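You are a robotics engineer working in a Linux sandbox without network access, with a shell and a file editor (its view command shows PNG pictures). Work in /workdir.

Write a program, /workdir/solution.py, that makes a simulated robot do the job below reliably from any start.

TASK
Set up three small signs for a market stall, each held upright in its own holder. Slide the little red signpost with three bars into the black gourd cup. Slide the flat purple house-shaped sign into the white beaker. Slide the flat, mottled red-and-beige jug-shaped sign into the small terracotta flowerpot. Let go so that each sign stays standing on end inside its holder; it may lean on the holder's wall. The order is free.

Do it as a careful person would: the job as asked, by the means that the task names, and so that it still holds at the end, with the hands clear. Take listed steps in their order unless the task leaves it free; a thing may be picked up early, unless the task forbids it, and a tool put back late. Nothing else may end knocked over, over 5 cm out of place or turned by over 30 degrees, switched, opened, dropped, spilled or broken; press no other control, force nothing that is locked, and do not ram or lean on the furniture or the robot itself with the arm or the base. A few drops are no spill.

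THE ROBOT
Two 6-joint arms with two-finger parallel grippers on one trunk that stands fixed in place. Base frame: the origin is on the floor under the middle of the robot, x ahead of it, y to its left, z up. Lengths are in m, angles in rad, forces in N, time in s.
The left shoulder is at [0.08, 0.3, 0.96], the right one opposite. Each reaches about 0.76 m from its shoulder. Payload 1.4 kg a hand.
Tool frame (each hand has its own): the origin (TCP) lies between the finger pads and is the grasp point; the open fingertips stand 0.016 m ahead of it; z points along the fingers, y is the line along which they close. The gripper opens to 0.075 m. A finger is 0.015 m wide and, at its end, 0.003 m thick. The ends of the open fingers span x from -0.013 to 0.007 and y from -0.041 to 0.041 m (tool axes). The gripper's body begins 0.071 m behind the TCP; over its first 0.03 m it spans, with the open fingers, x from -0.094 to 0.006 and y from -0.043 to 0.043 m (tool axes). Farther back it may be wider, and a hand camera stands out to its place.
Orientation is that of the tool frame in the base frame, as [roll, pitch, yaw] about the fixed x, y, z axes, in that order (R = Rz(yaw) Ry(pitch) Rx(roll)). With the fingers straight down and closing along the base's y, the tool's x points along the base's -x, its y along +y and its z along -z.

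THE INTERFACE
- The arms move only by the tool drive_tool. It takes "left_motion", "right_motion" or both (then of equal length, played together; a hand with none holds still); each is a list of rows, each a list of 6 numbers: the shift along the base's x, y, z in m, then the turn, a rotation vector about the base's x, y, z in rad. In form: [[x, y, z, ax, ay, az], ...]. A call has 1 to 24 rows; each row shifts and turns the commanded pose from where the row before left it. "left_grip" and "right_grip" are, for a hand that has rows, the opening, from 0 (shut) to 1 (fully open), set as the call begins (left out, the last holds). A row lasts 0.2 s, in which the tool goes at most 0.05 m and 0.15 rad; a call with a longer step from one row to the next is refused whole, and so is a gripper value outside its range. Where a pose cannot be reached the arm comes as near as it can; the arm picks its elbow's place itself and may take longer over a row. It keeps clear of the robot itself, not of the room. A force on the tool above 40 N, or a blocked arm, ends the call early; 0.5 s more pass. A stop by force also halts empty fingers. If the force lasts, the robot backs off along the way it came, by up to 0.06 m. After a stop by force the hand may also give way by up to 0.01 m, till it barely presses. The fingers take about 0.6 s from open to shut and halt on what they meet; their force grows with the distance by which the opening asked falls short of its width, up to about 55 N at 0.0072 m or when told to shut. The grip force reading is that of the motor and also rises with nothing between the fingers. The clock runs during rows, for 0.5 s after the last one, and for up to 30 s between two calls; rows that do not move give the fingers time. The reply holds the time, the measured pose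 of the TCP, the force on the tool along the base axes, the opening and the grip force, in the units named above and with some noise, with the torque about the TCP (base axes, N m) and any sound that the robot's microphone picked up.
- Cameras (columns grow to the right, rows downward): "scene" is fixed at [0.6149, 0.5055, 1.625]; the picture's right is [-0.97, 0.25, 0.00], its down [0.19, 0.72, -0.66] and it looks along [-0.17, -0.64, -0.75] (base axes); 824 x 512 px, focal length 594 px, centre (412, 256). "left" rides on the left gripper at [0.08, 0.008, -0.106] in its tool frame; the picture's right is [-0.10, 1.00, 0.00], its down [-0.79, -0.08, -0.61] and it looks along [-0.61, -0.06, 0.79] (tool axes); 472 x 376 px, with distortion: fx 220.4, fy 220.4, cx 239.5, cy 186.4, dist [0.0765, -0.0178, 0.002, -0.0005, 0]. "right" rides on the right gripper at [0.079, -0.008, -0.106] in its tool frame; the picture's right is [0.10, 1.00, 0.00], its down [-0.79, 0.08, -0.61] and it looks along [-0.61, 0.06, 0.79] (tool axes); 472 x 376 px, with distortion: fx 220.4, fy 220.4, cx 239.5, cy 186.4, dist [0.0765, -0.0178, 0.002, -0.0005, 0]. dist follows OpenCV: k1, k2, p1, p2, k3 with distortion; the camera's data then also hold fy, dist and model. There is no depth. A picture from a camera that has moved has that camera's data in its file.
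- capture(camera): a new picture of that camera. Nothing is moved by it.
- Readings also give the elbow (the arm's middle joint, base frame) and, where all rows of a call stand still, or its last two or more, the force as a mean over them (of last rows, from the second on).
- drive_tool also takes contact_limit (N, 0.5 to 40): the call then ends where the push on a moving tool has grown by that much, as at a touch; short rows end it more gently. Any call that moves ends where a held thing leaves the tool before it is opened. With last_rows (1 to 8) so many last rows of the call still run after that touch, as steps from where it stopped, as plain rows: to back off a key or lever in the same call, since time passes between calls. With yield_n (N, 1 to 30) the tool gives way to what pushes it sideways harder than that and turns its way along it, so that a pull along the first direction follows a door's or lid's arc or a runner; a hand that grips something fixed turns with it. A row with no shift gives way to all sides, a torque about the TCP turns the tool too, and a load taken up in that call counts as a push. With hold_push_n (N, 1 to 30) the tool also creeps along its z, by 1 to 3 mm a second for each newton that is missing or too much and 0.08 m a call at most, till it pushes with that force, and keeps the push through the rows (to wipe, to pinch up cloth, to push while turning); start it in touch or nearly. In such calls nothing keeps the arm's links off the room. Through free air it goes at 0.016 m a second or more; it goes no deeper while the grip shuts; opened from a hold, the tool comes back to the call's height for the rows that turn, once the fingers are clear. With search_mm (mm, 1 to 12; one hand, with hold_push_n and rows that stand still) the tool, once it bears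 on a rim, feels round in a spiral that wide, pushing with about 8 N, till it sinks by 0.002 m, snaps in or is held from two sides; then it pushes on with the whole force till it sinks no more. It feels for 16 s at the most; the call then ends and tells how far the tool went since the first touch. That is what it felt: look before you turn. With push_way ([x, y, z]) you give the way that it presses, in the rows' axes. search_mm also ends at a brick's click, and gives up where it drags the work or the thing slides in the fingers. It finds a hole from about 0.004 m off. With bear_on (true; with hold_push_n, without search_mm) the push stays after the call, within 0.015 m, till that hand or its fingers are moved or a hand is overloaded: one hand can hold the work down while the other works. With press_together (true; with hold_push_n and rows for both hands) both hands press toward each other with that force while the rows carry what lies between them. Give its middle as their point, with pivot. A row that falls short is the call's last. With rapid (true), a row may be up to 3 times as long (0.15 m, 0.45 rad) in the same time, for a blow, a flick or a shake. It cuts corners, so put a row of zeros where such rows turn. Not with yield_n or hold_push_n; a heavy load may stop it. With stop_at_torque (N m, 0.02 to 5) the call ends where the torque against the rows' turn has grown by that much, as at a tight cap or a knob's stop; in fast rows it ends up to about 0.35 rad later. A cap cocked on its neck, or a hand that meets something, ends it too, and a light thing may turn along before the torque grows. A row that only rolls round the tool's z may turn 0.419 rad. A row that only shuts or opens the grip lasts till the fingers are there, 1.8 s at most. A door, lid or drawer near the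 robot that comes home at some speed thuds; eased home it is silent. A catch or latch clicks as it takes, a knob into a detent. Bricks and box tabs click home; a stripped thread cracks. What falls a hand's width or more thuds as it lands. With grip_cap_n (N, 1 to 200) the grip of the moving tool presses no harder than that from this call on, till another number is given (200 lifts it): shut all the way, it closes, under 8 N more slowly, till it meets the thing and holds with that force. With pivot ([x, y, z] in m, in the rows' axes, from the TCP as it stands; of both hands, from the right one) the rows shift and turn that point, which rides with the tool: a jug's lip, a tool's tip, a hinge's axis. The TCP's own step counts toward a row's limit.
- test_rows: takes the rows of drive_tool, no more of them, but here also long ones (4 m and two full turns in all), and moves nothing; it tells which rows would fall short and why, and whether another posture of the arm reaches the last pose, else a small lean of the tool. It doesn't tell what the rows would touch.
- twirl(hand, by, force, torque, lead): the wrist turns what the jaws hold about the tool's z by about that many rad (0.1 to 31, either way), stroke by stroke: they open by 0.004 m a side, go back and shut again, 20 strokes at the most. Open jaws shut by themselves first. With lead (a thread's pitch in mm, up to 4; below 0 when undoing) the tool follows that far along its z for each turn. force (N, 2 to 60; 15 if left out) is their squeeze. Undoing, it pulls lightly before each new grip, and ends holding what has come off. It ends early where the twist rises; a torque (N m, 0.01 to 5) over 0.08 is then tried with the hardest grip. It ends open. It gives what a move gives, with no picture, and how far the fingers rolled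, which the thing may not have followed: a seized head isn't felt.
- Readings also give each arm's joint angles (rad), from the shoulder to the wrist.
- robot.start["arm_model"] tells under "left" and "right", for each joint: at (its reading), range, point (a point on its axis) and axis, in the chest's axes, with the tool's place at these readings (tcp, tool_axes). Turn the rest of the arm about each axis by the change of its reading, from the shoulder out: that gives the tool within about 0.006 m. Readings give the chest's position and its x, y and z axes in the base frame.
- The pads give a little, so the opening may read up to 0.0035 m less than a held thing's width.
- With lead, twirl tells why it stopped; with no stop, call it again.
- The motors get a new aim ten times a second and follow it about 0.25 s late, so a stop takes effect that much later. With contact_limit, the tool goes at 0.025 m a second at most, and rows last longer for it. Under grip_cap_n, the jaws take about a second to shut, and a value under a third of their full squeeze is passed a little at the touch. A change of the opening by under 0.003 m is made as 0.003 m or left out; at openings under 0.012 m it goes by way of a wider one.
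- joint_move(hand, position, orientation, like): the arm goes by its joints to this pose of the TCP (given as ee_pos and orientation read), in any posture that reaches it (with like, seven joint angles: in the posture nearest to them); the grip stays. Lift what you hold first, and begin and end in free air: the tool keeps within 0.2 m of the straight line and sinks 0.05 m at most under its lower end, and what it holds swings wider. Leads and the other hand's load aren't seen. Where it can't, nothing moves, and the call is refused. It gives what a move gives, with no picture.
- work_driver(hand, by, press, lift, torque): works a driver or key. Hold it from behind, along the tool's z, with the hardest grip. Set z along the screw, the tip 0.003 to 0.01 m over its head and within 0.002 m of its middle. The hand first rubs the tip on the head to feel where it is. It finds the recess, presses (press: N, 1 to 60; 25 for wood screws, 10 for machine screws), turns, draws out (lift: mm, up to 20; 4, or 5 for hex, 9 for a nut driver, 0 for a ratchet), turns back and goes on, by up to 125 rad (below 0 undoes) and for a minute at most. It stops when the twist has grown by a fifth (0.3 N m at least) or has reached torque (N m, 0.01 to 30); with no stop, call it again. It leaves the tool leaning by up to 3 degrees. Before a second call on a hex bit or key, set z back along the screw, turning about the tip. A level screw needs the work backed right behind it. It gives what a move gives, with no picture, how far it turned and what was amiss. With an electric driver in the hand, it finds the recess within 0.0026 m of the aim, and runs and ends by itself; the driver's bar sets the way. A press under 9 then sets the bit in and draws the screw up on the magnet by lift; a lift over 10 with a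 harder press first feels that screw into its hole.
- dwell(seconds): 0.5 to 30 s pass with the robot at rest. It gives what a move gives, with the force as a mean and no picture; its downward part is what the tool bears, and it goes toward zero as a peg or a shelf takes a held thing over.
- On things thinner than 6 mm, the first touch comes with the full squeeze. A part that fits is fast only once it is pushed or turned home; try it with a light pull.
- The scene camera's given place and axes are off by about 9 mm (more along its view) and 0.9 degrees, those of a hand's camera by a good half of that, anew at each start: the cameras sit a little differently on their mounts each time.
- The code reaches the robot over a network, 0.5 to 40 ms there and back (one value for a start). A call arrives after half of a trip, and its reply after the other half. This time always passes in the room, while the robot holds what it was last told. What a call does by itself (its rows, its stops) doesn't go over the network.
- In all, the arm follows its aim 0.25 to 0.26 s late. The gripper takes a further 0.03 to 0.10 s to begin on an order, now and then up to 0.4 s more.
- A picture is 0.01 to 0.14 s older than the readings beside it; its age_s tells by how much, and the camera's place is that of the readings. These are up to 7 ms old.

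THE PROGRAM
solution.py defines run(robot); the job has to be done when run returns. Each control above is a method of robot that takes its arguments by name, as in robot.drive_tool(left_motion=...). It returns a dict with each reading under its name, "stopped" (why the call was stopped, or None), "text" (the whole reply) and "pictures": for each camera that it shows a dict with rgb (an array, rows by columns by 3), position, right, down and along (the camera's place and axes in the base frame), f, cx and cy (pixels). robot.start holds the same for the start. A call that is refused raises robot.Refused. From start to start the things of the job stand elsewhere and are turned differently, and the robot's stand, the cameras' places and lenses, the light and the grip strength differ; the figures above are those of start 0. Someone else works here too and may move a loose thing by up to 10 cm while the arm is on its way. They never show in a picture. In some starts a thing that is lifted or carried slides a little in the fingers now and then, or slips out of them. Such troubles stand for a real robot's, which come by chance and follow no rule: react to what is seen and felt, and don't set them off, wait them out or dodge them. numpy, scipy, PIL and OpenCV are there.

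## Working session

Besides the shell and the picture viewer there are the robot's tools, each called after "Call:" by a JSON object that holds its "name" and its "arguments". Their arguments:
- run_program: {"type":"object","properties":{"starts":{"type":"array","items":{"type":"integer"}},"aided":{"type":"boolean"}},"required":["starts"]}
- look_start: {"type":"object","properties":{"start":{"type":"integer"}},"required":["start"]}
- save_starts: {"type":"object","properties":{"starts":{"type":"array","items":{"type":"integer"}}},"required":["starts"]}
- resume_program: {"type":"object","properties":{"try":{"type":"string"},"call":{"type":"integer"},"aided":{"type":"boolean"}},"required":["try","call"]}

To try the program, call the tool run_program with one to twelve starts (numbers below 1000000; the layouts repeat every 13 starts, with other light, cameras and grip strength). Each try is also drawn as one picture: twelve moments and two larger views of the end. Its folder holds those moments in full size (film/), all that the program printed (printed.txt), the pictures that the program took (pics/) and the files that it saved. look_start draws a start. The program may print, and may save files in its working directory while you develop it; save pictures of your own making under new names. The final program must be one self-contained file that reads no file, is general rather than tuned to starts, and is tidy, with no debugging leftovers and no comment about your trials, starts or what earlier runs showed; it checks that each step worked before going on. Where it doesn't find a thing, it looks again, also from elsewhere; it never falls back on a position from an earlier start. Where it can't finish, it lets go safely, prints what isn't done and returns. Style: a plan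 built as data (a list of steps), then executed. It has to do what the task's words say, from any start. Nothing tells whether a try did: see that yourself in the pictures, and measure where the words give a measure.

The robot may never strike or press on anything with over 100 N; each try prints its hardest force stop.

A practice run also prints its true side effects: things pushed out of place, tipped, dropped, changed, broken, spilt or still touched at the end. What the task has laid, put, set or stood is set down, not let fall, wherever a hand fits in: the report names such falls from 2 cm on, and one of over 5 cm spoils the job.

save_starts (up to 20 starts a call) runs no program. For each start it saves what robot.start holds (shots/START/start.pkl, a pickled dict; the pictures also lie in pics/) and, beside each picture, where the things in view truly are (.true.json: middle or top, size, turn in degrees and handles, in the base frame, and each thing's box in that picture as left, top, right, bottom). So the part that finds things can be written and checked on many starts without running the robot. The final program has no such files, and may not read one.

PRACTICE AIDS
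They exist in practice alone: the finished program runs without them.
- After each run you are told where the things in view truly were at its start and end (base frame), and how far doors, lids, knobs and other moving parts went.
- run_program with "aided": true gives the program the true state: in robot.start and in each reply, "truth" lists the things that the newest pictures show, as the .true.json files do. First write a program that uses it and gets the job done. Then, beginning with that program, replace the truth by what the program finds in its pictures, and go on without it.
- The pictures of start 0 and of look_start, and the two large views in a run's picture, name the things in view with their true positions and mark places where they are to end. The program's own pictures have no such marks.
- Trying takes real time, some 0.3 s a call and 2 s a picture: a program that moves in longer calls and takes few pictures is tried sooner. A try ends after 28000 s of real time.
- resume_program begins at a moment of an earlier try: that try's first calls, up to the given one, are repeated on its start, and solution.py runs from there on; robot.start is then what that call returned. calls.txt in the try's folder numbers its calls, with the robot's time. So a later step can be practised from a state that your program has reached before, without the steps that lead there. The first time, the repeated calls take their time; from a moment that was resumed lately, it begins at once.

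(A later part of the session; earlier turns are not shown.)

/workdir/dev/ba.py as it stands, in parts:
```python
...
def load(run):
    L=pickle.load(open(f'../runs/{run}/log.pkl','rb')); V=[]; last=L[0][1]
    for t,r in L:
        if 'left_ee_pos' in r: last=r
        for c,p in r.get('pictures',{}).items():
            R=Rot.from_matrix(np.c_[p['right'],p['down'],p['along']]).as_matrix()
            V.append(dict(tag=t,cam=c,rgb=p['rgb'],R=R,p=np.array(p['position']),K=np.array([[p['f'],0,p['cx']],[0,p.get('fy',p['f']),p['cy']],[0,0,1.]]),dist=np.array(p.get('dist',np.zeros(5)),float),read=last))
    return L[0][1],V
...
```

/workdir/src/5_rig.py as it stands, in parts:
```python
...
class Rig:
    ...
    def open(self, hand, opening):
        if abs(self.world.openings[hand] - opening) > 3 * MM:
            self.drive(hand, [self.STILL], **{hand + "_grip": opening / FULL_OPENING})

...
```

```bash
cd /workdir; cat src/4_plan.py
```

```text
# ---------------------------------------------------------------- the plan

# A hold is the tool's pose in the sign's frame, with the width that the pads pinch.
Hold = namedtuple("Hold", "frame width")
Pick = namedtuple("Pick", "sign hand hold")
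Pass = namedtuple("Pass", "sign hand hold meeting")
Insert = namedtuple("Insert", "sign hand yaw")
Route = namedtuple("Route", "cost steps hand hold")

PASS_COST = 2.0
STANDOFF = 45 * MM
HEADROOM = 18 * MM
PAD_RIM = np.vstack([between(a, b, MM) for a, b in itertools.pairwise(
    np.array([(6, 0, -7), (6, 0, 16), (-3, 0, 16), (-19, 0, 2)]) * MM)])
PAD_MIDDLE = 9 * MM * Z
SIGHT = unit(np.array([-0.23, 0, 1]))


def loose(width):
    """The opening with which the fingers come to a sign and leave it."""
    return min(max(width + 12 * MM, 24 * MM), FULL_OPENING)


def back(distance):
    return shift(-Z * distance)


def edge_holds(sign):
    """Holds on a lying sign with the fingertips on the table, grouped by place and side."""
    for (spot, width), side in itertools.product(sign.edge_holds, (-1, 1)):
        group = []
        for tilt in np.arange(-40, 41, 8) * DEG:
            rotation = turn(X * tilt) @ np.c_[side * Y, side * X, -Z]
            _, along, height = (PAD_RIM @ rotation.T).T
            middle = along[height < height.min() + 4 * MM].mean()
            group.append(Hold(pose(rotation, spot - (0, middle, height.min() + THICKNESS / 2)), width))
        yield group


def face_holds(spot, angle):
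    """The hold whose fingers point at this angle in the sign's plane, and its mirror image."""
    frame = pose(np.c_[np.cross(-Z, heading(angle)), -Z, heading(angle)], spot) @ shift(-PAD_MIDDLE)
    return [Hold(mirror @ frame, THICKNESS) for mirror in (np.eye(4), pose(turn(Y * np.pi)))]


def upright(sign, foot, yaw):
    rotation = turn(Z * yaw) @ np.c_[X, Z, -Y]
    return pose(rotation, foot - rotation @ sign.foot)


def mutual_gap(one, other):
    return min(clearance(cloud(one), other), clearance(cloud(other), one))


def hidden_share(points, eye, body):
    hidden = np.zeros(len(points), bool)
    for solid, frame in body:
        hidden |= solid.hides(apply(inverse(frame), points), apply(inverse(frame), eye))
    return hidden.mean()


def shortfall(value, wanted):
    return np.maximum(0, 1 - value / wanted) ** 2


def cheapest(routes):
    return sorted((route for route in routes if route.cost < np.inf), key=lambda route: route.cost)


def remembered(function):
    """Keeps a function's results, telling its arguments apart by identity."""
    results = {}

    def recall(*arguments):
        key = tuple(map(id, arguments))
        if key not in results:
            results[key] = function(*arguments)
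        return results[key]

    return recall


class Planner:
    """Finds holds, meeting places, viewpoints and free paths.

    The hands keep to the strip of table on which signs and holders stand, and high
    above the wares behind and beside it.
    """

    def __init__(self, world):
        self.world = world
        self.random = np.random.default_rng(0)
        signs = [world.place(sign)[:3, 3] for sign in JOBS if sign in world.anchors]
        self.row = np.median(signs, axis=0) if signs else np.array([0.45, 0, TABLE])
        near = self.row[0]
        self.room = placed(np.eye(4), [Convex(corners, 1.0) for corners in (
            box((-0.3, 0.17), (-0.5, 0.5), (0, 0.91)),
            box((-0.06, 0.06), (-0.06, 0.06), (0, 2)),
            box((near + 0.17, 2), (-1, 1), (0, TABLE + 0.05)),
            box((near + 0.31, 2), (-1, 1), (0, 2)),
            box((near + 0.12, 2), (0.48, 1), (0, 1.2)),
            box((near + 0.15, 2), (-0.36, -1), (0, TABLE + 0.08)),
            box((0.3, 2), (0.62, 1), (0, 1.1)),
            box((0.3, 2), (-0.6, -1), (0, 1.1)))])
        self.parked = {hand: arm.solve(pose(
            turn(Z * -np.sign(arm.points[0, 1]) * 15 * DEG) @ turn(Y * 150 * DEG),
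            (0.31, 1.1 * arm.points[0, 1], 1.08)))[0][0] for hand, arm in world.arms.items()}
        count = 8000
        self.meetings = np.tile(np.eye(4), (count, 1, 1))
        self.meetings[:, :3, :3] = Rotation.random(count, random_state=0).as_matrix()
        self.meetings[:, :3, 3] = self.random.uniform(
            (near - 0.07, -0.14, TABLE + 0.09), (near + 0.03, 0.14, TABLE + 0.22), (count, 3))

    # ---- clearance

    def obstacles(self, *without):
        world = self.world
        return self.room + [part for thing in world.anchors for part in placed(world.place(thing), thing.solids)
                            if thing not in without and not world.carrier[thing]]

    def gap(self, hand, joints, opening, obstacles, load=np.zeros((0, 3)), table=0.0):
        """How near an arm and its load (points in the tool frame) come to anything."""
        body = self.world.arms[hand].body(joints, opening)
        points = np.vstack([cloud(body[1:]), apply(body[3][1], load)])
        own = clearance(cloud(body[3:]), body[:2]) + 0.03
        return min(clearance(points, obstacles), points[:, 2].min() - TABLE + table, own)

    def path(self, hand, goal):
        """Joint waypoints that lead an arm, with what it holds, clear of everything to a goal."""
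        world, arm = self.world, self.world.arms[hand]
        start, sign, other = world.true_joints(hand), world.held_by(hand), OTHER[hand]
        load = apply(world.local(sign), sign.points) if sign else np.zeros((0, 3))
        obstacles = self.obstacles() + world.arm_body(other)
        if world.held_by(other):
            obstacles += placed(world.place(world.held_by(other)), world.held_by(other).solids)

        def gap(joints):
            return self.gap(hand, joints, world.openings[hand], obstacles, load)

        ends = [(joints, gap(joints) - 4 * MM) for joints in (start, goal)]

        def free(a, b):
            points = between(a, b, 0.07)
            return all(gap(joints) > min(0.025, *(least + 0.03 * np.abs(joints - end).max()
                                                  for end, least in ends))
                       for joints in self.random.permutation(points))

        def raised(joints, height):
            above, slack = arm.solve(shift(Z * height) @ arm.tool(joints))
            return above[0] if slack[0] > 0.05 else joints

        vias = (start + goal) / 2 + self.random.normal(0, 0.45, (400, 6))
        vias = vias[arm.solve(np.array([arm.tool(via) for via in vias]))[1] > 0.1]
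        vias = vias[(vias > arm.limits[:, 0]).all(1) & (vias < arm.limits[:, 1]).all(1)]
        vias = sorted(vias, key=lambda via: np.linalg.norm(via - start) + np.linalg.norm(via - goal))
        routes = [[]] + [[raised(start, a), raised(goal, b)] for a, b in (
            (0.05, 0), (0, 0.05), (0.05, 0.05), (0.1, 0.1))]
        routes += [[via] for via in vias[:120]]
        routes += [[raised(start, 0.05), via, raised(goal, 0.05)] for via in vias[:120]]
        for route in routes:
            if all(free(a, b) for a, b in itertools.pairwise([start, *route, goal])):
                return [*route, goal]
        raise Trouble(f"no free path for the {hand} arm")

    # ---- viewpoints

    def viewpoint(self, hand, target, preference, sights=None, in_the_way=()):
        """Joints from which a hand's camera looks at a target.

        The preference gives a cost for azimuth, elevation and distance of the camera.
        """
        eye = self.world.mounts[hand][:3, 3]
        azimuth, elevation, distance, roll = np.array(list(itertools.product(
            np.arange(-180, 180, 15) * DEG, np.arange(20, 70, 12) * DEG,
            (0.21, 0.25, 0.3, 0.36, 0.44), np.arange(-60, 61, 20) * DEG))).T
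        level = np.c_[np.cross(Y, SIGHT), Y, SIGHT].T
        rotations = Rotation.from_euler("ZYZ", np.c_[azimuth + np.pi, elevation + np.pi / 2, roll])
        tools = np.tile(np.eye(4), (len(roll), 1, 1))
        tools[:, :3, :3] = rotations.as_matrix() @ level
        tools[:, :3, 3] = target - tools[:, :3, :3] @ eye - distance[:, None] * rotations.apply(Z)
        joints, slack = self.world.arms[hand].solve(tools)
        cost = preference(azimuth, elevation, distance) + shortfall(slack, 0.4) + 0.1 * roll ** 2
        obstacles = self.obstacles() + list(in_the_way)
        for index in [index for index in np.argsort(cost) if slack[index] > 0.12][:150]:
            if self.gap(hand, joints[index], FULL_OPENING, obstacles) > 0.03 and (
                    sights is None or hidden_share(sights, apply(tools[index], eye), in_the_way) < 0.35):
                return joints[index]
        raise Trouble(f"no viewpoint for the {hand} hand")

    def watchpoint(self, sign, hand, hold, yaw):
        """Joints from which the free hand sees the sign go into its holder, from the side."""
        holder, arm = JOBS[sign], self.world.arms[hand]
        seated, *_, above = self.descent(sign, yaw)
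        tools = np.array([seated, above, seated @ hold.frame @ back(STANDOFF) @ inverse(hold.frame)]) @ hold.frame
        in_the_way = [part for joints in arm.solve(tools)[0] for part in arm.body(joints, loose(hold.width))[1:]]
        approach = np.arctan2(tools[0, 1, 2], tools[0, 0, 2])
        mouth = self.world.place(holder)[:3, 3] + Z * holder.height
        return self.viewpoint(
            OTHER[hand], mouth + Z * 0.01,
            lambda azimuth, elevation, distance: (
                np.cos(azimuth - approach) ** 2 + 4 * distance + (elevation - 30 * DEG) ** 2),
            mouth + holder.mouth * heading(np.arange(16) * np.pi / 8), in_the_way)

    # ---- single steps, each with a cost that is infinite where it cannot be done

    def swoop(self, hand, tool):
        """Tool poses on the way to a hold on the table: hovering, just above, and there."""
        inward = unit((self.world.arms[hand].points[0] - tool[:3, 3]) * (1, 1, 0))
        return np.array([shift(offset) @ tool for offset in (0.045 * Z + 0.025 * inward, 0.014 * Z, 0 * Z)])

    def pick_cost(self, sign, hand, hold):
        tool = self.world.place(sign) @ hold.frame
        joints, slack = self.world.arms[hand].solve(self.swoop(hand, tool))
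        if slack.min() < 0.04:
            return np.inf
        obstacles, opening = self.obstacles(sign), loose(hold.width)
        low = apply(tool, cloud(placed(np.eye(4), PALM + FINGERS[1][2:])))[:, 2].min() - TABLE
        gap = min(low - 6 * MM, *(self.gap(hand, each, opening, obstacles, table=0.1) for each in joints))
        if gap < 2 * MM:
            return np.inf
        return (2 * shortfall(slack.min(), 0.25) + 3 * shortfall(gap, 0.014) + 0.6 * (1 + tool[2, 2])
                + 0.3 * np.abs(hold.frame[1, 3]) / sign.length)

    def descent(self, sign, yaw):
        """Poses of a sign on its holder's axis: seated, halfway, and clear above the rim."""
        holder = JOBS[sign]
        return np.array([upright(sign, self.world.place(holder)[:3, 3] + Z * height, yaw)
                         for height in np.linspace(holder.seat, holder.height + HEADROOM, 3)])

    def insert_cost(self, sign, hand, hold, yaw):
        holder, opening = JOBS[sign], loose(hold.width)
        tools = self.descent(sign, yaw) @ hold.frame
        joints, slack = self.world.arms[hand].solve(np.array([*tools, tools[0] @ back(STANDOFF)]))
        if slack.min() < 0.05:
            return np.inf
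        ring = heading(np.arange(64) * np.pi / 32)
        wall = np.vstack([ring * radius + Z * (holder.height - depth) for radius, depth in (
            (holder.radius, 0), *((holder.mouth - 2 * MM, depth) for depth in np.arange(0, 0.06, 0.006)))])
        rim = clearance(apply(self.world.place(holder), wall), hand_body(tools[0], opening))
        if rim < 3 * MM:
            return np.inf
        obstacles = self.obstacles(sign, holder)
        gap = min(self.gap(hand, each, opening, obstacles) for each in joints)
        if gap < 8 * MM:
            return np.inf
        return 2 * shortfall(slack.min(), 0.35) + 2 * shortfall(rim, 0.012) + 2 * shortfall(gap, 0.03)

    def best_insert(self, sign, hand, hold):
        """The cheapest way to turn a sign for its holder that the other hand can watch."""
        options = sorted((self.insert_cost(sign, hand, hold, yaw), yaw)
                         for yaw in np.arange(24) * 15 * DEG)
        for cost, yaw in options[:4]:
            if cost < np.inf:
                with suppress(Trouble):
                    self.watchpoint(sign, hand, hold, yaw)
                    return cost, Insert(sign, hand, yaw)
        return np.inf, None

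    def pass_cost(self, sign, given, taken):
        """How well two hands fit on one sign, as one comes and the other leaves."""
        giver, taker = (hand_body(hold.frame, hold.width) for hold in (given, taken))
        gap = np.inf
        for distance in (0, STANDOFF / 2, STANDOFF):
            gap = min(gap, mutual_gap(giver, hand_body(taken.frame @ back(distance), loose(taken.width))),
                      mutual_gap(taker, hand_body(given.frame @ back(distance), loose(given.width))))
            if gap < 5 * MM:
                return np.inf
        eye = apply(taken.frame @ back(STANDOFF), self.world.mounts["left"][:3, 3] * (1, 0, 1))
        return 3 * shortfall(gap, 0.025) + 2 * hidden_share(sign.points, eye, giver) ** 2

    def best_pass(self, sign, hand, given, taken):
        """The best place in which a hand can take a sign from the other one."""
        arms, roles = self.world.arms, ((OTHER[hand], given), (hand, taken))
        meetings = self.meetings
        for role, hold in roles:
            meetings = meetings[arms[role].solve(meetings @ hold.frame)[1] > 0.12]
            if not len(meetings):
                return np.inf, None
        solved = [arms[role].solve(meetings @ hold.frame @ back(distance))
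                  for role, hold in roles for distance in (0, STANDOFF)]
        slack = np.min([slack for _, slack in solved], axis=0)
        cost = (3 * shortfall(slack, 0.45) + 4 * (meetings[:, 2, 3] - TABLE)
                + 4 * np.abs(meetings[:, 0, 3] - self.row[0]))
        obstacles = self.obstacles(sign)
        for index in [index for index in np.argsort(cost) if slack[index] > 0.12][:40]:
            postures = [(role, joints[index], loose(hold.width))
                        for (role, hold), (joints, _) in zip(np.repeat(np.array(roles, object), 2, 0), solved)]
            if all(self.gap(*posture, obstacles) > 0.022 for posture in postures):
                one, other = (arms[role].body(joints, opening) for role, joints, opening in postures[::2])
                if min(mutual_gap(one[:3], other), mutual_gap(other[:3], one)) > 0.04:
                    return cost[index], Pass(sign, hand, taken, meetings[index])
        return np.inf, None

    # ---- whole routes

    def beginnings(self, sign):
        """Routes of one step, or of none, after which the sign is in a hand."""
        hand = self.world.carrier[sign]
        if hand:
            return [Route(0, [], hand, Hold(inverse(self.world.local(sign)), self.world.openings[hand]))]
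        routes = []
        for hand, group in itertools.product(HANDS, edge_holds(sign)):
            group = [Route(self.pick_cost(sign, hand, hold), [Pick(sign, hand, hold)], hand, hold)
                     for hold in group]
            routes += cheapest(group)[:6:2]
        return cheapest(routes)

    def route(self, sign):
        """The steps that bring a sign into its holder, with as few handovers as will do."""
        insertion, fit, handover = (remembered(partial(method, sign)) for method in (
            self.best_insert, self.pass_cost, self.best_pass))
        tops = [hold for spot in sign.top_holds for pitch in (26, 32, 40, 50)
                for hold in face_holds(spot, -pitch * DEG)]
        lows = [hold for spot in sign.low_holds for angle in range(-30, 211, 30)
                for hold in face_holds(spot, angle * DEG)]
        beginnings, best = self.beginnings(sign), Route(np.inf, [], None, None)
        for count, takings in enumerate(([()], itertools.product(tops), itertools.product(lows, tops))):
            chains = []
            for taken, route in itertools.product(takings, beginnings):
                holds = (route.hold, *taken)
                cost = route.cost + PASS_COST * count
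                if cost < best.cost:
                    cost += insertion(OTHER[route.hand] if count % 2 else route.hand, holds[-1])[0]
                for pair in reversed(list(itertools.pairwise(holds))):
                    cost += fit(*pair) if cost < best.cost else 0
                chains.append(route._replace(cost=cost, hold=holds))
            for cost, steps, hand, holds in cheapest(chains):
                for pair in itertools.pairwise(holds):
                    hand = OTHER[hand]
                    extra, step = handover(hand, *pair) if cost + 0.5 < best.cost else (np.inf, None)
                    cost, steps = cost + extra, steps + [step]
                if cost < best.cost:
                    best = Route(cost, steps + [insertion(hand, holds[-1])[1]], hand, None)
        return best
```

```bash
cd /workdir; cat src/5_rig.py src/6_job.py
```

```text
# ---------------------------------------------------------------- moving and looking

class Rig:
    """The robot, moved by its true poses and watched through its cameras."""
    PLAY = np.array([0.25, 0.65, 0.3, 0.25, 0.25, 0.3]) * DEG
    STILL = [0.0] * 6
    SQUEEZE = 30

    def __init__(self, robot):
        self.robot, self.world = robot, World(robot.start)
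        self.lead = {hand: np.zeros(6) for hand in HANDS}
        self.views = {name: self.world.view(name, picture)
                      for name, picture in robot.start["pictures"].items()}

    def drive(self, hand, rows, **options):
        reply = self.robot.drive_tool(**{hand + "_motion": rows}, **options)
        self.world.read(reply)
        return reply["stopped"]

    def open(self, hand, opening):
        if abs(self.world.openings[hand] - opening) > 3 * MM:
            self.drive(hand, [self.STILL], **{hand + "_grip": opening / FULL_OPENING})

    def pinch(self, hand):
        """Shuts the fingers and gives the width at which they come to rest."""
        self.drive(hand, [self.STILL] * 6, grip_cap_n=self.SQUEEZE, **{hand + "_grip": 0.0})
        return self.world.openings[hand]

    def follow(self, hand, waypoints):
        """Moves through true joint angles, aiming ahead by the play that friction gives each joint."""
        world, arm = self.world, self.world.arms[hand]
        pace = 0.7 if world.held_by(hand) else 1.0
        here, lead = world.joints[hand], self.lead[hand]
        aims = [here + lead]
        for goal in waypoints:
            goal = goal - world.joint_errors(hand, goal)
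            lead = np.where(np.abs(goal - here) > 0.1 * DEG, np.sign(goal - here) * self.PLAY, lead)
            tools = [arm.tool(joints) for joints in np.linspace(here, goal, 11)]
            steps = np.array([base_step(a, b) for a, b in itertools.pairwise(tools)]).reshape(-1, 2, 3)
            count = int(10 * (np.linalg.norm(steps, axis=2) / (0.028, 0.1)).max() / pace) + 1
            aims += list(np.linspace(here, goal, count + 1)[1:] + lead)
            here = goal
        aims.append(aims[-1])
        for first in range(0, len(aims) - 1, 24):
            part = aims[first:first + 25]
            stopped = self.drive(hand, [base_step(arm.tool(a), arm.tool(b)).tolist()
                                        for a, b in itertools.pairwise(part)])
            self.lead[hand] = (part[-1] - world.joints[hand]).clip(-self.PLAY, self.PLAY)
            if stopped:
                self.lead[hand] *= 0
                raise Trouble(f"the {hand} arm was stopped: {stopped}")
            if np.abs(part[-1] - world.joints[hand]).max() > 8 * DEG:
                self.drive(hand, [(base_step(arm.tool(part[-1]), arm.tool(world.joints[hand])) / 12).tolist()] * 12)
                raise Trouble(f"the {hand} arm does not get through")
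        sign = world.held_by(hand)
        if sign and world.openings[hand] < 2 * MM:
            raise Trouble(f"the {sign.name} has slipped out")

    def joints_for(self, hand, tools):
        joints, slack = self.world.arms[hand].solve(tools)
        if slack.min() < -0.02:
            raise Trouble(f"the {hand} arm cannot reach there")
        return joints

    def slide(self, hand, goal, tolerance=np.inf):
        """Moves the tool in a straight line, then corrects it till it is within the tolerance."""
        for attempt in range(5):
            tool = self.world.tool(hand)
            step = base_step(tool, goal)
            miss = max(np.linalg.norm(step[:3]), 0.08 * np.linalg.norm(step[3:]))
            if miss < (tolerance if attempt else min(tolerance, 2 * MM)):
                return
            shares = np.linspace(0, 1, int(miss / 0.015) + 2)[1:]
            self.follow(hand, self.joints_for(hand, np.array([
                pose(turn(share * step[3:]) @ tool[:3, :3], tool[:3, 3] + share * step[:3])
                for share in shares])))

    def look(self, *names):
        """Takes pictures and gives the things that show where they are expected."""
        world, seen, missed = self.world, set(), []
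        for name in names:
            view = self.views[name] = world.view(name, self.robot.capture(camera=name)["pictures"][name])
            eye = world.camera(name)[:3, 3]
            distances = {thing: np.linalg.norm(world.place(thing)[:3, 3] - eye) for thing in world.anchors}
            for thing in sorted(distances, key=distances.get):
                if name == "scene" or distances[thing] < 0.55:
                    verdict = world.track(name, view, thing)
                    if verdict:
                        seen.add(thing)
                    elif verdict is not None and (name == "scene" or distances[thing] < 0.4):
                        missed.append((name, thing))
        moved = []
        for name, thing in missed:
            if thing in seen:
                continue
            before = world.place(thing)[:3, 3]
            if world.carrier[thing]:
                world.loosen_grip(thing, 6, 10)
                if world.track(name, self.views[name], thing):
                    seen.add(thing)
            elif world.search(name, self.views[name], thing, around=before):
                seen.add(thing)
                if np.linalg.norm(world.place(thing)[:3, 3] - before) > 0.012:
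                    moved.append(thing.name)
        if moved:
            raise Trouble(f"the {' and the '.join(moved)} moved")
        return seen

# ---------------------------------------------------------------- the job

class Stall(Rig):
    """Makes the plan, carries out its steps, and starts afresh where one goes wrong."""

    def __init__(self, robot):
        super().__init__(robot)
        for hand in HANDS:
            self.world.track(hand, self.views[hand], OPEN_FINGERS)
        for thing in THINGS:
            self.world.search("scene", self.views["scene"], thing)
        self.planner = Planner(self.world)
        self.left_to_do = list(JOBS)
        self.ways_out = {hand: [shift((-0.03, 0, 0.13)) @ self.world.tool(hand)] for hand in HANDS}

    # ---- getting about

    def travel(self, hand, joints):
        self.withdraw(hand)
        if np.abs(joints - self.world.true_joints(hand)).max() > 3 * DEG:
            self.follow(hand, self.planner.path(hand, joints))

    def travel_to(self, hand, tool):
        self.travel(hand, self.joints_for(hand, tool)[0])

    def park(self, hand):
        self.travel(hand, self.planner.parked[hand])

    def withdraw(self, hand):
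        """Takes a hand out of close quarters by the way that was kept for it."""
        while self.ways_out[hand]:
            self.slide(hand, self.ways_out[hand].pop(0))

    def see(self, things, *names):
        missing = set(things) - self.look(*names)
        if missing:
            raise Trouble(f"cannot see the {missing.pop().name}")

    def inspect(self, hand, spot, elevation=40 * DEG, distance=0.3):
        """Brings an empty hand to where its camera looks at a spot."""
        self.withdraw(hand)
        self.open(hand, FULL_OPENING)
        self.travel(hand, self.planner.viewpoint(hand, spot, lambda _, up, away: (
            (up - elevation) ** 2 + 5 * abs(away - distance)), in_the_way=self.world.arm_body(OTHER[hand])))

    # ---- finding things

    def wanted(self):
        return [thing for thing in THINGS if thing in JOBS.values() or thing in self.left_to_do]

    def search(self, name):
        for thing in self.wanted():
            if thing not in self.world.anchors:
                self.world.search(name, self.views[name], thing)

    def survey(self, rounds):
        """Looks over the table with the empty hands, from a few sides."""
        row = self.planner.row
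        for reach, ahead, elevation in rounds:
            for hand in HANDS:
                if not self.world.held_by(hand):
                    side = np.sign(self.world.arms[hand].points[0, 1])
                    with suppress(Trouble):
                        self.inspect(hand, np.array([row[0] + ahead, side * reach, TABLE]), elevation * DEG)
                        self.look("scene")
                    with suppress(Trouble):
                        self.look(hand)
                    self.world.track(hand, self.views[hand], OPEN_FINGERS)
                    self.search(hand)
                    self.park(hand)

    def locate(self):
        """Makes sure of the places of all the things that are still needed."""
        with suppress(Trouble):
            self.look("scene")
        for thing in self.wanted():
            if thing in self.world.anchors and not self.world.carrier[thing]:
                if self.world.track("scene", self.views["scene"], thing) is False:
                    self.world.forget(thing)
        self.search("scene")
        for look in ((0.03, 0.03, 60), (0.2, 0.03, 60), (0.1, 0.12, 50), (0.3, 0, 60), (0.1, -0.08, 70)):
            if any(thing not in self.world.anchors for thing in self.wanted()):
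                self.survey([look])

    # ---- the steps

    def pick(self, sign, hand, hold):
        """Pinches a lying sign by its edges and lifts it."""
        world = self.world

        def swoop():
            return self.planner.swoop(hand, world.place(sign) @ hold.frame)

        self.park(OTHER[hand])
        self.withdraw(hand)
        self.open(hand, loose(hold.width))
        self.travel_to(hand, swoop()[0])
        self.see([sign], "scene", hand)
        if self.planner.pick_cost(sign, hand, hold) == np.inf:
            raise Trouble(f"no room to pick the {sign.name} this way")
        self.ways_out[hand] = list(swoop()[1::-1])
        self.slide(hand, swoop()[1], 2 * MM)
        self.see([sign], hand)
        self.slide(hand, swoop()[2], 1.2 * MM)
        self.see([sign], hand)
        self.slide(hand, swoop()[2], 1.2 * MM)
        width = self.pinch(hand)
        if abs(width - hold.width) > 6 * MM:
            raise Trouble(f"missed the {sign.name}")
        world.grasp(sign, hand, 0 * Y)
        self.withdraw(hand)
        self.check_hold(sign, hand)

    def check_hold(self, sign, *names):
        self.world.loosen_grip(sign, 1.5, 2)
        self.see([sign], *names)

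    def hand_over(self, sign, hand, hold, meeting):
        """Lets a hand take a sign, by its faces, from the other one."""
        world, giver = self.world, OTHER[hand]
        self.park(hand)
        self.travel_to(giver, meeting @ inverse(world.local(sign)))
        self.open(hand, loose(hold.width))
        self.travel_to(hand, world.place(sign) @ hold.frame @ back(STANDOFF))
        self.check_hold(sign, giver, hand)
        given = Hold(inverse(world.local(sign)), world.openings[giver])
        if self.planner.pass_cost(sign, given, hold) == np.inf:
            raise Trouble(f"the {sign.name} has slid in the fingers")
        self.slide(hand, world.place(sign) @ hold.frame @ back(STANDOFF), 3 * MM)
        self.ways_out[hand] = [world.tool(hand)]
        for distance, tolerance in ((STANDOFF / 2, 2 * MM), (0, 1.5 * MM)):
            self.slide(hand, world.place(sign) @ hold.frame @ back(distance), tolerance)
            self.check_hold(sign, hand)
        self.slide(hand, world.place(sign) @ hold.frame, 1.5 * MM)
        if not 2.5 * MM < self.pinch(hand) < THICKNESS + 3 * MM:
            raise Trouble(f"the {hand} hand missed the {sign.name}")
        world.grasp(sign, hand, Z)
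        self.ways_out = {hand: [], giver: [world.tool(giver) @ back(STANDOFF)]}
        self.open(giver, loose(given.width))
        self.withdraw(giver)
        self.check_hold(sign, hand)

    def insert(self, sign, hand, yaw):
        """Lowers a sign into its holder while the other hand watches, and lets go."""
        world, holder, watcher = self.world, JOBS[sign], OTHER[hand]

        def hold():
            return Hold(inverse(world.local(sign)), world.openings[hand])

        def tool_at(height):
            return upright(sign, apply(world.place(holder), Z * height), yaw) @ hold().frame

        self.park(watcher)
        self.look("scene")
        top = holder.height + HEADROOM
        self.travel_to(hand, tool_at(top))
        self.open(watcher, FULL_OPENING)
        self.travel(watcher, self.planner.watchpoint(sign, hand, hold(), yaw))
        world.loosen_grip(sign, 1.5, 2)
        self.see([holder, sign], watcher, hand)
        if self.planner.insert_cost(sign, hand, hold(), yaw) == np.inf:
            raise Trouble(f"the {sign.name} has slid in the fingers")
        self.slide(hand, tool_at(top), 2 * MM)
        self.ways_out[hand] = [tool_at(top)]
        for height in np.linspace(holder.height + 4 * MM, holder.seat + 12 * MM, 5):
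            self.slide(hand, tool_at(height), 1.5 * MM)
            world.loosen_grip(sign, 0.7, 1)
            self.see([holder], watcher, hand)
            self.slide(hand, tool_at(height), 2 * MM)
        self.slide(hand, tool_at(holder.seat), 1.5 * MM)
        self.ways_out[hand] = [world.tool(hand) @ back(STANDOFF)]
        self.open(hand, loose(hold().width))
        world.forget(sign)
        self.withdraw(hand)
        self.look(watcher)
        self.left_to_do.remove(sign)

    def recover(self):
        """Frees both hands from close quarters, and finds out whether a sign is still held."""
        for hand in HANDS:
            sign = self.world.held_by(hand)
            if sign and self.pinch(hand) < 2 * MM:
                self.world.forget(sign)
            if not self.world.held_by(hand):
                self.open(hand, max(loose(self.world.openings[hand]), self.world.openings[hand]))
        for hand in sorted(HANDS, key=lambda hand: bool(self.world.held_by(hand))):
            self.withdraw(hand)
        for hand in HANDS:
            if not self.world.held_by(hand):
                self.park(hand)

    # ---- the whole

    def plan(self):
        """The list of steps for every sign for which a way is found; a held sign comes first."""
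        world = self.world
        routes = [(not world.carrier[sign], self.planner.route(sign)) for sign in self.left_to_do
                  if sign in world.anchors and JOBS[sign] in world.anchors]
        routes.sort(key=lambda entry: (entry[0], entry[1].cost))
        return [step for _, route in routes for step in route.steps]

    def work(self):
        skills = {Pick: self.pick, Pass: self.hand_over, Insert: self.insert}
        self.recover()
        self.survey([(0.08, 0.05, 45)])
        for _ in range(8):
            try:
                self.locate()
                for step in self.plan():
                    skills[type(step)](*step)
            except Trouble as trouble:
                print(f"Planning again: {trouble}.")
            with suppress(Trouble):
                self.recover()
            if not self.left_to_do:
                break


def run(robot):
    stall = Stall(robot)
    stall.work()
    for sign in stall.left_to_do:
        print(f"Not done: the {sign.name} does not stand in the {JOBS[sign].name}.")
```

```bash
cd /workdir; cat dev/hooks.py; cat dev/lib.py; cat dev/p1.py; cat dev/mont.py; ls dev runs runs/005_start7 | head -100; python3 -c "
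import json
L=json.load(open('dev/layouts.json'))
print(L if isinstance(L,list) else list(L.items())[:13])" | cut -c1-3000
```

```text
# ======== development hooks
import pickle as _pickle, time as _time, traceback as _tb
np.set_printoptions(suppress=True, linewidth=200, precision=1)
_K = {SIGNPOST: 'post', HOUSE: 'house', JUG: 'jug', GOURD: 'gourd', BEAKER: 'beaker', POT: 'pot', OPEN_FINGERS: 'fin'}
_TN = {SIGNPOST: 'signpost magnet', HOUSE: 'house magnet', JUG: 'jug magnet', GOURD: 'mate gourd', BEAKER: 'wine-stained beaker', POT: 'seedling pot'}
_LOG = open('log.txt', 'w'); _S = {'n': 0, 'clock': 0, 'stall': None, 'fits': [], 'truth': None}; _REC = []
def _log(*a): print(f"[{_S['n']:3d} {_S['clock']:5.1f}]", *a, file=_LOG, flush=True)
class _Robot:
    def __init__(s, r): s.r = r; s.start = r.start; s.Refused = r.Refused; _REC.append(('start', r.start))
    def __getattr__(s, k):
        def f(**kw):
            out = getattr(s.r, k)(**kw); _S['n'] += 1; _S['clock'] = out.get('clock', _S['clock'])
            if out.get('truth') and k == 'capture': _S['truth'] = out['truth']
            _REC.append((k, kw, {a: b for a, b in out.items() if a != 'text'}))
            if k == 'drive_tool':
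                h = 'left' if 'left_motion' in kw else 'right'; _S['last'] = out
                if out['stopped']: _log('STOP', out['text'][:400])
            return out
        return f
def _wrap(cls, name, after=None, before=None):
    f = getattr(cls, name)
    def g(self, *a, **k):
        if before: before(self, *a, **k)
        try: r = f(self, *a, **k)
        finally:
            if after and name == 'look': after(self, None, *a, **k)
        if after and name != 'look': after(self, r, *a, **k)
        return r
    setattr(cls, name, g)
def _draw(W, name, view, rgb, z=2):
    im = cv2.resize(np.ascontiguousarray(rgb[..., ::-1]), None, fx=z, fy=z, interpolation=cv2.INTER_CUBIC); bk = inverse(W.camera(name))
    for t in W.anchors:
        f = bk @ W.place(t); sh, _ = visible_outline(view, t, f, W.blockers(name, t))
        for p in view.project(apply(f, sh.points)): cv2.circle(im, tuple((((p + .5) * z - .5) * 16).astype(int).tolist()), 9, (0, 255, 0), -1, cv2.LINE_AA, 4)
    return im
def _after_match(W, fit, name, view, thing):
    if fit is not None:
        d = step_of(inverse(W.expect(name, thing)[0]) @ fit.frame)
        _S['fits'].append(f"{name[0]}:{_K[thing]} {np.linalg.norm(d[:3])*1e3:.1f}/{np.linalg.norm(d[3:])/DEG:.1f} e{fit.edges:.2f} p{fit.paint:.2f}" + ('!' if fit.edges < .58 or fit.paint < .25 else ''))
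_wrap(World, 'match', _after_match)
def _truth(thing):
    T = _S['truth']; T = T['things'] if isinstance(T, dict) else T
    return next((t for t in T or [] if t['name'] == _TN[thing] and 'centre' in t), None)
def _after_look(R, _, *names):
    W = R.world; _log('look', ' | '.join(_S['fits'])); _S['fits'] = []
    caps = [r for r in _REC if r[0] == 'capture'][-len(names):]
    for k, (name, c) in enumerate(zip(names, caps)):
        if name != 'scene': cv2.imwrite(f"o{_S['n']-len(names)+1+k:03d}_{name}.jpg", _draw(W, name, R.views[name], c[2]['pictures'][name]['rgb']))
    for sign in JOBS:
        if W.carrier.get(sign) and _S['truth']:
            a, b = _truth(sign), _truth(JOBS[sign])
            if a and b and JOBS[sign] in W.anchors:
                est = (W.place(sign)[:3, 3] - W.place(JOBS[sign])[:3, 3]) * 1e3; tru = (np.array(a['centre']) - [*b['centre'][:2], TABLE]) * 1e3
                _log('   rel est', est, 'true', tru, 'tilt', a['tilt'], 'foot', a['foot_top_z'])
_wrap(Rig, 'look', _after_look)
def _after_slide(R, _, hand, goal, tol=np.inf):
    d = base_step(R.world.tool(hand), goal)
    if _S['n'] > _S['n0']: _log('slide', hand, 'calls', _S['n'] - _S['n0'], 'left', d[:3] * 1e3, d[3:] / DEG, 'F', _S['last'][hand + '_wrist_force'])
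_wrap(Rig, 'slide', _after_slide, lambda *a: _S.update(n0=_S['n']))
_wrap(Rig, 'pinch', lambda R, w, hand: _log('pinch', hand, round(w * 1e3, 1), _S['last'][hand + '_finger_force'], 'F', _S['last'][hand + '_wrist_force']))
_wrap(Planner, 'path', lambda P, r, hand, goal: _log('path', hand, len(r), 'to', P.world.arms[hand].tool(goal)[:3, 3] * 100))
_wrap(World, 'search', lambda W, r, name, v, t, **k: _log('search', name, _K[t], r, r and W.place(t)[:2, 3] * 1e3))
_wrap(World, 'grasp', lambda W, r, s, h, p: _log('grasp', _K[s], h, 'tcp in sign', (inverse(W.local(s))[:3, 3] - s.foot) * 1e3))
def _show(step):
    if isinstance(step, Insert): return f"insert {_K[step.sign]} {step.hand} yaw{step.yaw/DEG:.0f}"
    f = step.hold.frame; p = (f[:3, 3] - step.sign.foot) * 1e3
    if isinstance(step, Pick): return f"pick {_K[step.sign]} {step.hand} {p} tilt{np.arcsin(f[1,2])/DEG:.0f} cam{f[1,0]:+.0f}"
    return f"pass {_K[step.sign]} {step.hand} {p} a{np.arctan2(f[1,2],f[0,2])/DEG:.0f} at{step.meeting[:3,3]*100}"
_wrap(Stall, 'plan', lambda S, r: _log('PLAN', ' ; '.join(map(_show, r))))
for _n, _c in (('pick', Pick), ('hand_over', Pass), ('insert', Insert)):
    _wrap(Stall, _n, None, lambda S, *a, _c=_c: _log('=====', _show(_c(*a))))
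_ti = Trouble.__init__
def _tinit(self, *a): _ti(self, *a); ('viewpoint' in a[0]) or _log('TROUBLE', *a)
Trouble.__init__ = _tinit
_run = run
def run(robot):
    t0 = _time.time()
    try: _run(_Robot(robot))
    except Exception: _log(_tb.format_exc()); print(_tb.format_exc()[-600:])
    _log('END', round(_time.time() - t0), 's real'); _pickle.dump(_REC, open('rec.pkl', 'wb'))
import glob,pickle,json,time,sys
for f in sorted(glob.glob('/workdir/src/[0-9]_*.py')): exec(compile(open(f).read(),f,'exec'))
np.set_printoptions(suppress=True,linewidth=200,precision=3)
from mont import mont
LAY=json.load(open('/workdir/dev/layouts.json')); KEY={SIGNPOST:'post',HOUSE:'house',JUG:'jug',GOURD:'gourd',BEAKER:'beaker',POT:'pot'}
def draw(W,name,view,rgb,z=2,things=None,hands=False):
    im=cv2.resize(np.ascontiguousarray(rgb[...,::-1]),None,fx=z,fy=z,interpolation=cv2.INTER_CUBIC); back=inverse(W.camera(name))
    L=[(t,back@W.place(t),W.blockers(name,t)) for t in (things or W.anchors) if t in W.anchors]
    if name in HANDS: L.append((OPEN_FINGERS,back@W.tool(name),[]))
    for t,f,b in L:
        sh,_=visible_outline(view,t,f,b)
        for p in view.project(apply(f,sh.points)): cv2.circle(im,tuple((((p+.5)*z-.5)*16).astype(int).tolist()),10,(0,255,0),-1,cv2.LINE_AA,4)
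    if hands:
        for h in HANDS:
            for p in view.project(apply(back,cloud(W.arm_body(h)))): cv2.circle(im,tuple(((p+.5)*z).clip(-9,9999).astype(int).tolist()),1,(255,255,0),-1)
    return im
from lib import *
def world(s,move=None):
    st=pickle.load(open(f'../shots/{s}/start.pkl','rb')); W=World(st)
    for t in THINGS:
        p=LAY[str(s%13)][KEY[t]]; W.put(t,shift((p[0],p[1],TABLE+(THICKNESS/2 if isinstance(t,Sign) else 0))),spread(1,0.3))
    return W
def show(P,step):
    if isinstance(step,Pick):
        f=step.hold.frame; return f"pick {step.hand[0]} y{(f[1,3]+step.sign.length/2)*1e3:.0f} tilt{np.degrees(np.arcsin(f[1,2])):.0f} cam{f[1,0]:+.0f} c{P.pick_cost(*step):.1f}"
    if isinstance(step,Pass):
        f=step.hold.frame; return f"pass {step.hand[0]} ({f[0,3]*1e3:.0f},{(f[1,3]+step.sign.length/2)*1e3:.0f}) a{np.degrees(np.arctan2(f[1,2],f[0,2])):.0f} at{step.meeting[:3,3].round(2)}"
    return f"ins {step.hand[0]} yaw{np.degrees(step.yaw):.0f}"
if __name__=='__main__':
  for s in map(int,sys.argv[1:]):
    W=world(s); P=Planner(W)
    for sign in JOBS:
        t0=time.time(); r=P.route(sign); print(s,KEY[sign],f'{time.time()-t0:.1f}s c{r.cost:.1f}',' | '.join(show(P,x) for x in r.steps))
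import cv2,numpy as np
def mont(ims,cols,path,scale=1,labels=None,size=None):
    ims=[cv2.imread(i) if isinstance(i,str) else i for i in ims]
    h,w=size or ims[0].shape[:2]; h=int(h*scale); w=int(w*scale)
    ims=[cv2.resize(i,(w,h),interpolation=cv2.INTER_CUBIC if w>i.shape[1] else cv2.INTER_AREA) for i in ims]
    if labels:
        for i,l in zip(ims,labels): cv2.putText(i,str(l),(4,16),0,0.5,(0,255,255),1,cv2.LINE_AA)
    while len(ims)%cols: ims.append(np.zeros_like(ims[0]))
    cv2.imwrite(path,np.vstack([np.hstack(ims[i:i+cols]) for i in range(0,len(ims),cols)]))
dev:
a1.py
an3.py
ba.py
ba_003_start2.pkl
ba_003_start5.pkl
ba_003_start6.pkl
col.py
colours.pkl
e1.py
e2.py
e3.py
ef.py
em.py
explib.py
fing0.py
fing1.py
fit2.pkl
fit5.pkl
fit6.pkl
hold0.py
hold1.py
hooks.py
kin0.py
layouts.json
lib.py
mont.py
p1.py
p2.py
p3.py
rect.py
t1.py
t2.py
t3.py
t4.py

runs:
002_start0
003_start2
003_start5
003_start6
004_start1
004_start4
005_start7

runs/005_start7:
calls.txt
film
film.png
log.txt
o007_left.jpg
o011_right.jpg
o017_left.jpg
o021_left.jpg
o027_left.jpg
o042_left.jpg
o045_left.jpg
o051_left.jpg
o066_left.jpg
o070_left.jpg
o076_left.jpg
o091_left.jpg
o095_left.jpg
o101_left.jpg
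o116_right.jpg
o120_right.jpg
o124_right.jpg
o133_right.jpg
o136_right.jpg
o137_left.jpg
o142_left.jpg
o144_left.jpg
o151_left.jpg
o157_right.jpg
o158_left.jpg
o162_right.jpg
o163_left.jpg
o166_right.jpg
o167_left.jpg
o172_right.jpg
o173_left.jpg
o180_right.jpg
o181_left.jpg
o183_right.jpg
o184_left.jpg
o192_right.jpg
o197_left.jpg
o199_left.jpg
o205_left.jpg
o214_left.jpg
o220_left.jpg
o221_right.jpg
o225_right.jpg
o228_right.jpg
o234_right.jpg
o241_left.jpg
o242_right.jpg
o250_left.jpg
o251_right.jpg
o253_left.jpg
[('0', {'post': [0.54, -0.05, 0.863], 'house': [0.54, -0.177, 0.863], 'jug': [0.54, 0.082, 0.863], 'gourd': [0.635, -0.032, 0.904], 'beaker': [0.592, -0.29, 0.9], 'pot': [0.643, 0.146, 0.9]}), ('1', {'post': [0.44, -0.05, 0.863], 'house': [0.44, -0.177, 0.863], 'jug': [0.44, 0.082, 0.863], 'gourd': [0.533, -0.087, 0.904], 'beaker': [0.466, -0.29, 0.9], 'pot': [0.532, 0.247, 0.9]}), ('2', {'post': [0.44, -0.1, 0.863], 'house': [0.44, -0.227, 0.863], 'jug': [0.44, 0.032, 0.863], 'gourd': [0.562, -0.062, 0.904], 'beaker': [0.546, -0.226, 0.9], 'pot': [0.559, 0.097, 0.9]}), ('3', {'post': [0.49, 0.0, 0.863], 'house': [0.49, -0.127, 0.863], 'jug': [0.49, 0.132, 0.863], 'gourd': [0.615, 0.135, 0.904], 'beaker': [0.59, -0.105, 0.9], 'pot': [0.516, 0.255, 0.9]}), ('4', {'post': [0.44, 0.05, 0.863], 'house': [0.44, -0.077, 0.863], 'jug': [0.44, 0.182, 0.863], 'gourd': [0.546, 0.022, 0.864], 'beaker': [0.498, -0.208, 0.9], 'pot': [0.547, 0.294, 0.9]}), ('5', {'post': [0.44, -0.05, 0.863], 'house': [0.44, -0.177, 0.863], 'jug': [0.44, 0.082, 0.863], 'gourd': [0.558, -0.006, 0.904], 'beaker': [0.539, -0.21, 0.9], 'pot': [0.508, 0.2, 0.9]}), ('6', {'post': [0.49, 0.0, 0.863], 'house': [0.49, -0.127, 0.863], 'jug': [0.49, 0.132, 0.863], 'gourd': [0.589, 0.056, 0.904], 'beaker':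 [0.605, -0.119, 0.9], 'pot': [0.605, 0.274, 0.9]}), ('7', {'post': [0.44, -0.05, 0.863], 'house': [0.44, -0.177, 0.863], 'jug': [0.44, 0.082, 0.863], 'gourd': [0.543, -0.128, 0.904], 'beaker': [0.555, -0.334, 0.9], 'pot': [0.55, 0.065, 0.9]}), ('8', {'post': [0.54, 0.0, 0.863], 'house': [0.54, -0.127, 0.863], 'jug': [0.54, 0.132, 0.863], 'gourd': [0.646, 0.022, 0.904], 'beaker': [0.639, -0.138, 0.9], 'pot': [0.63, 0.271, 0.9]}), ('9', {'post': [0.39, 0.0, 0.863], 'house': [0.39, -0.127, 0.863], 'jug': [0.39, 0.132, 0.863], 'gourd': [0.492, -0.011, 0.864], 'beaker': [0.455, -0.264, 0.9], 'pot': [0.5, 0.121, 0.9]}), ('10', {'post': [0.54, -0.15, 0.863], 'house': [0.54, -0.277, 0.863], 'jug': [0.54, -0.018, 0.863], 'gourd': [0.637, -0.149, 0.904], 'beaker': [0.648, -0.342, 0.9], 'pot': [0.595, 0.078, 0.9]}), ('11', {'post': [0.39, -0.05, 0.863], 'house': [0.39, -0.177, 0.863], 'jug': [0.39, 0.082, 0.863], 'gourd': [0.503, -0.068, 0.904], 'beaker': [0.499, -0.184, 0.9], 'pot': [0.493, 0.092, 0.9]}), ('12', {'post': [0.39, -0.1, 0.863], 'house': [0.39, -0.227, 0.863], 'jug': [0.39, 0.032, 0.863], 'gourd': [0.509, -0.134, 0.904], 'beaker': [0.515, -0.313, 0.9], 'pot': [0.499, 0.033, 0.9]})]
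```

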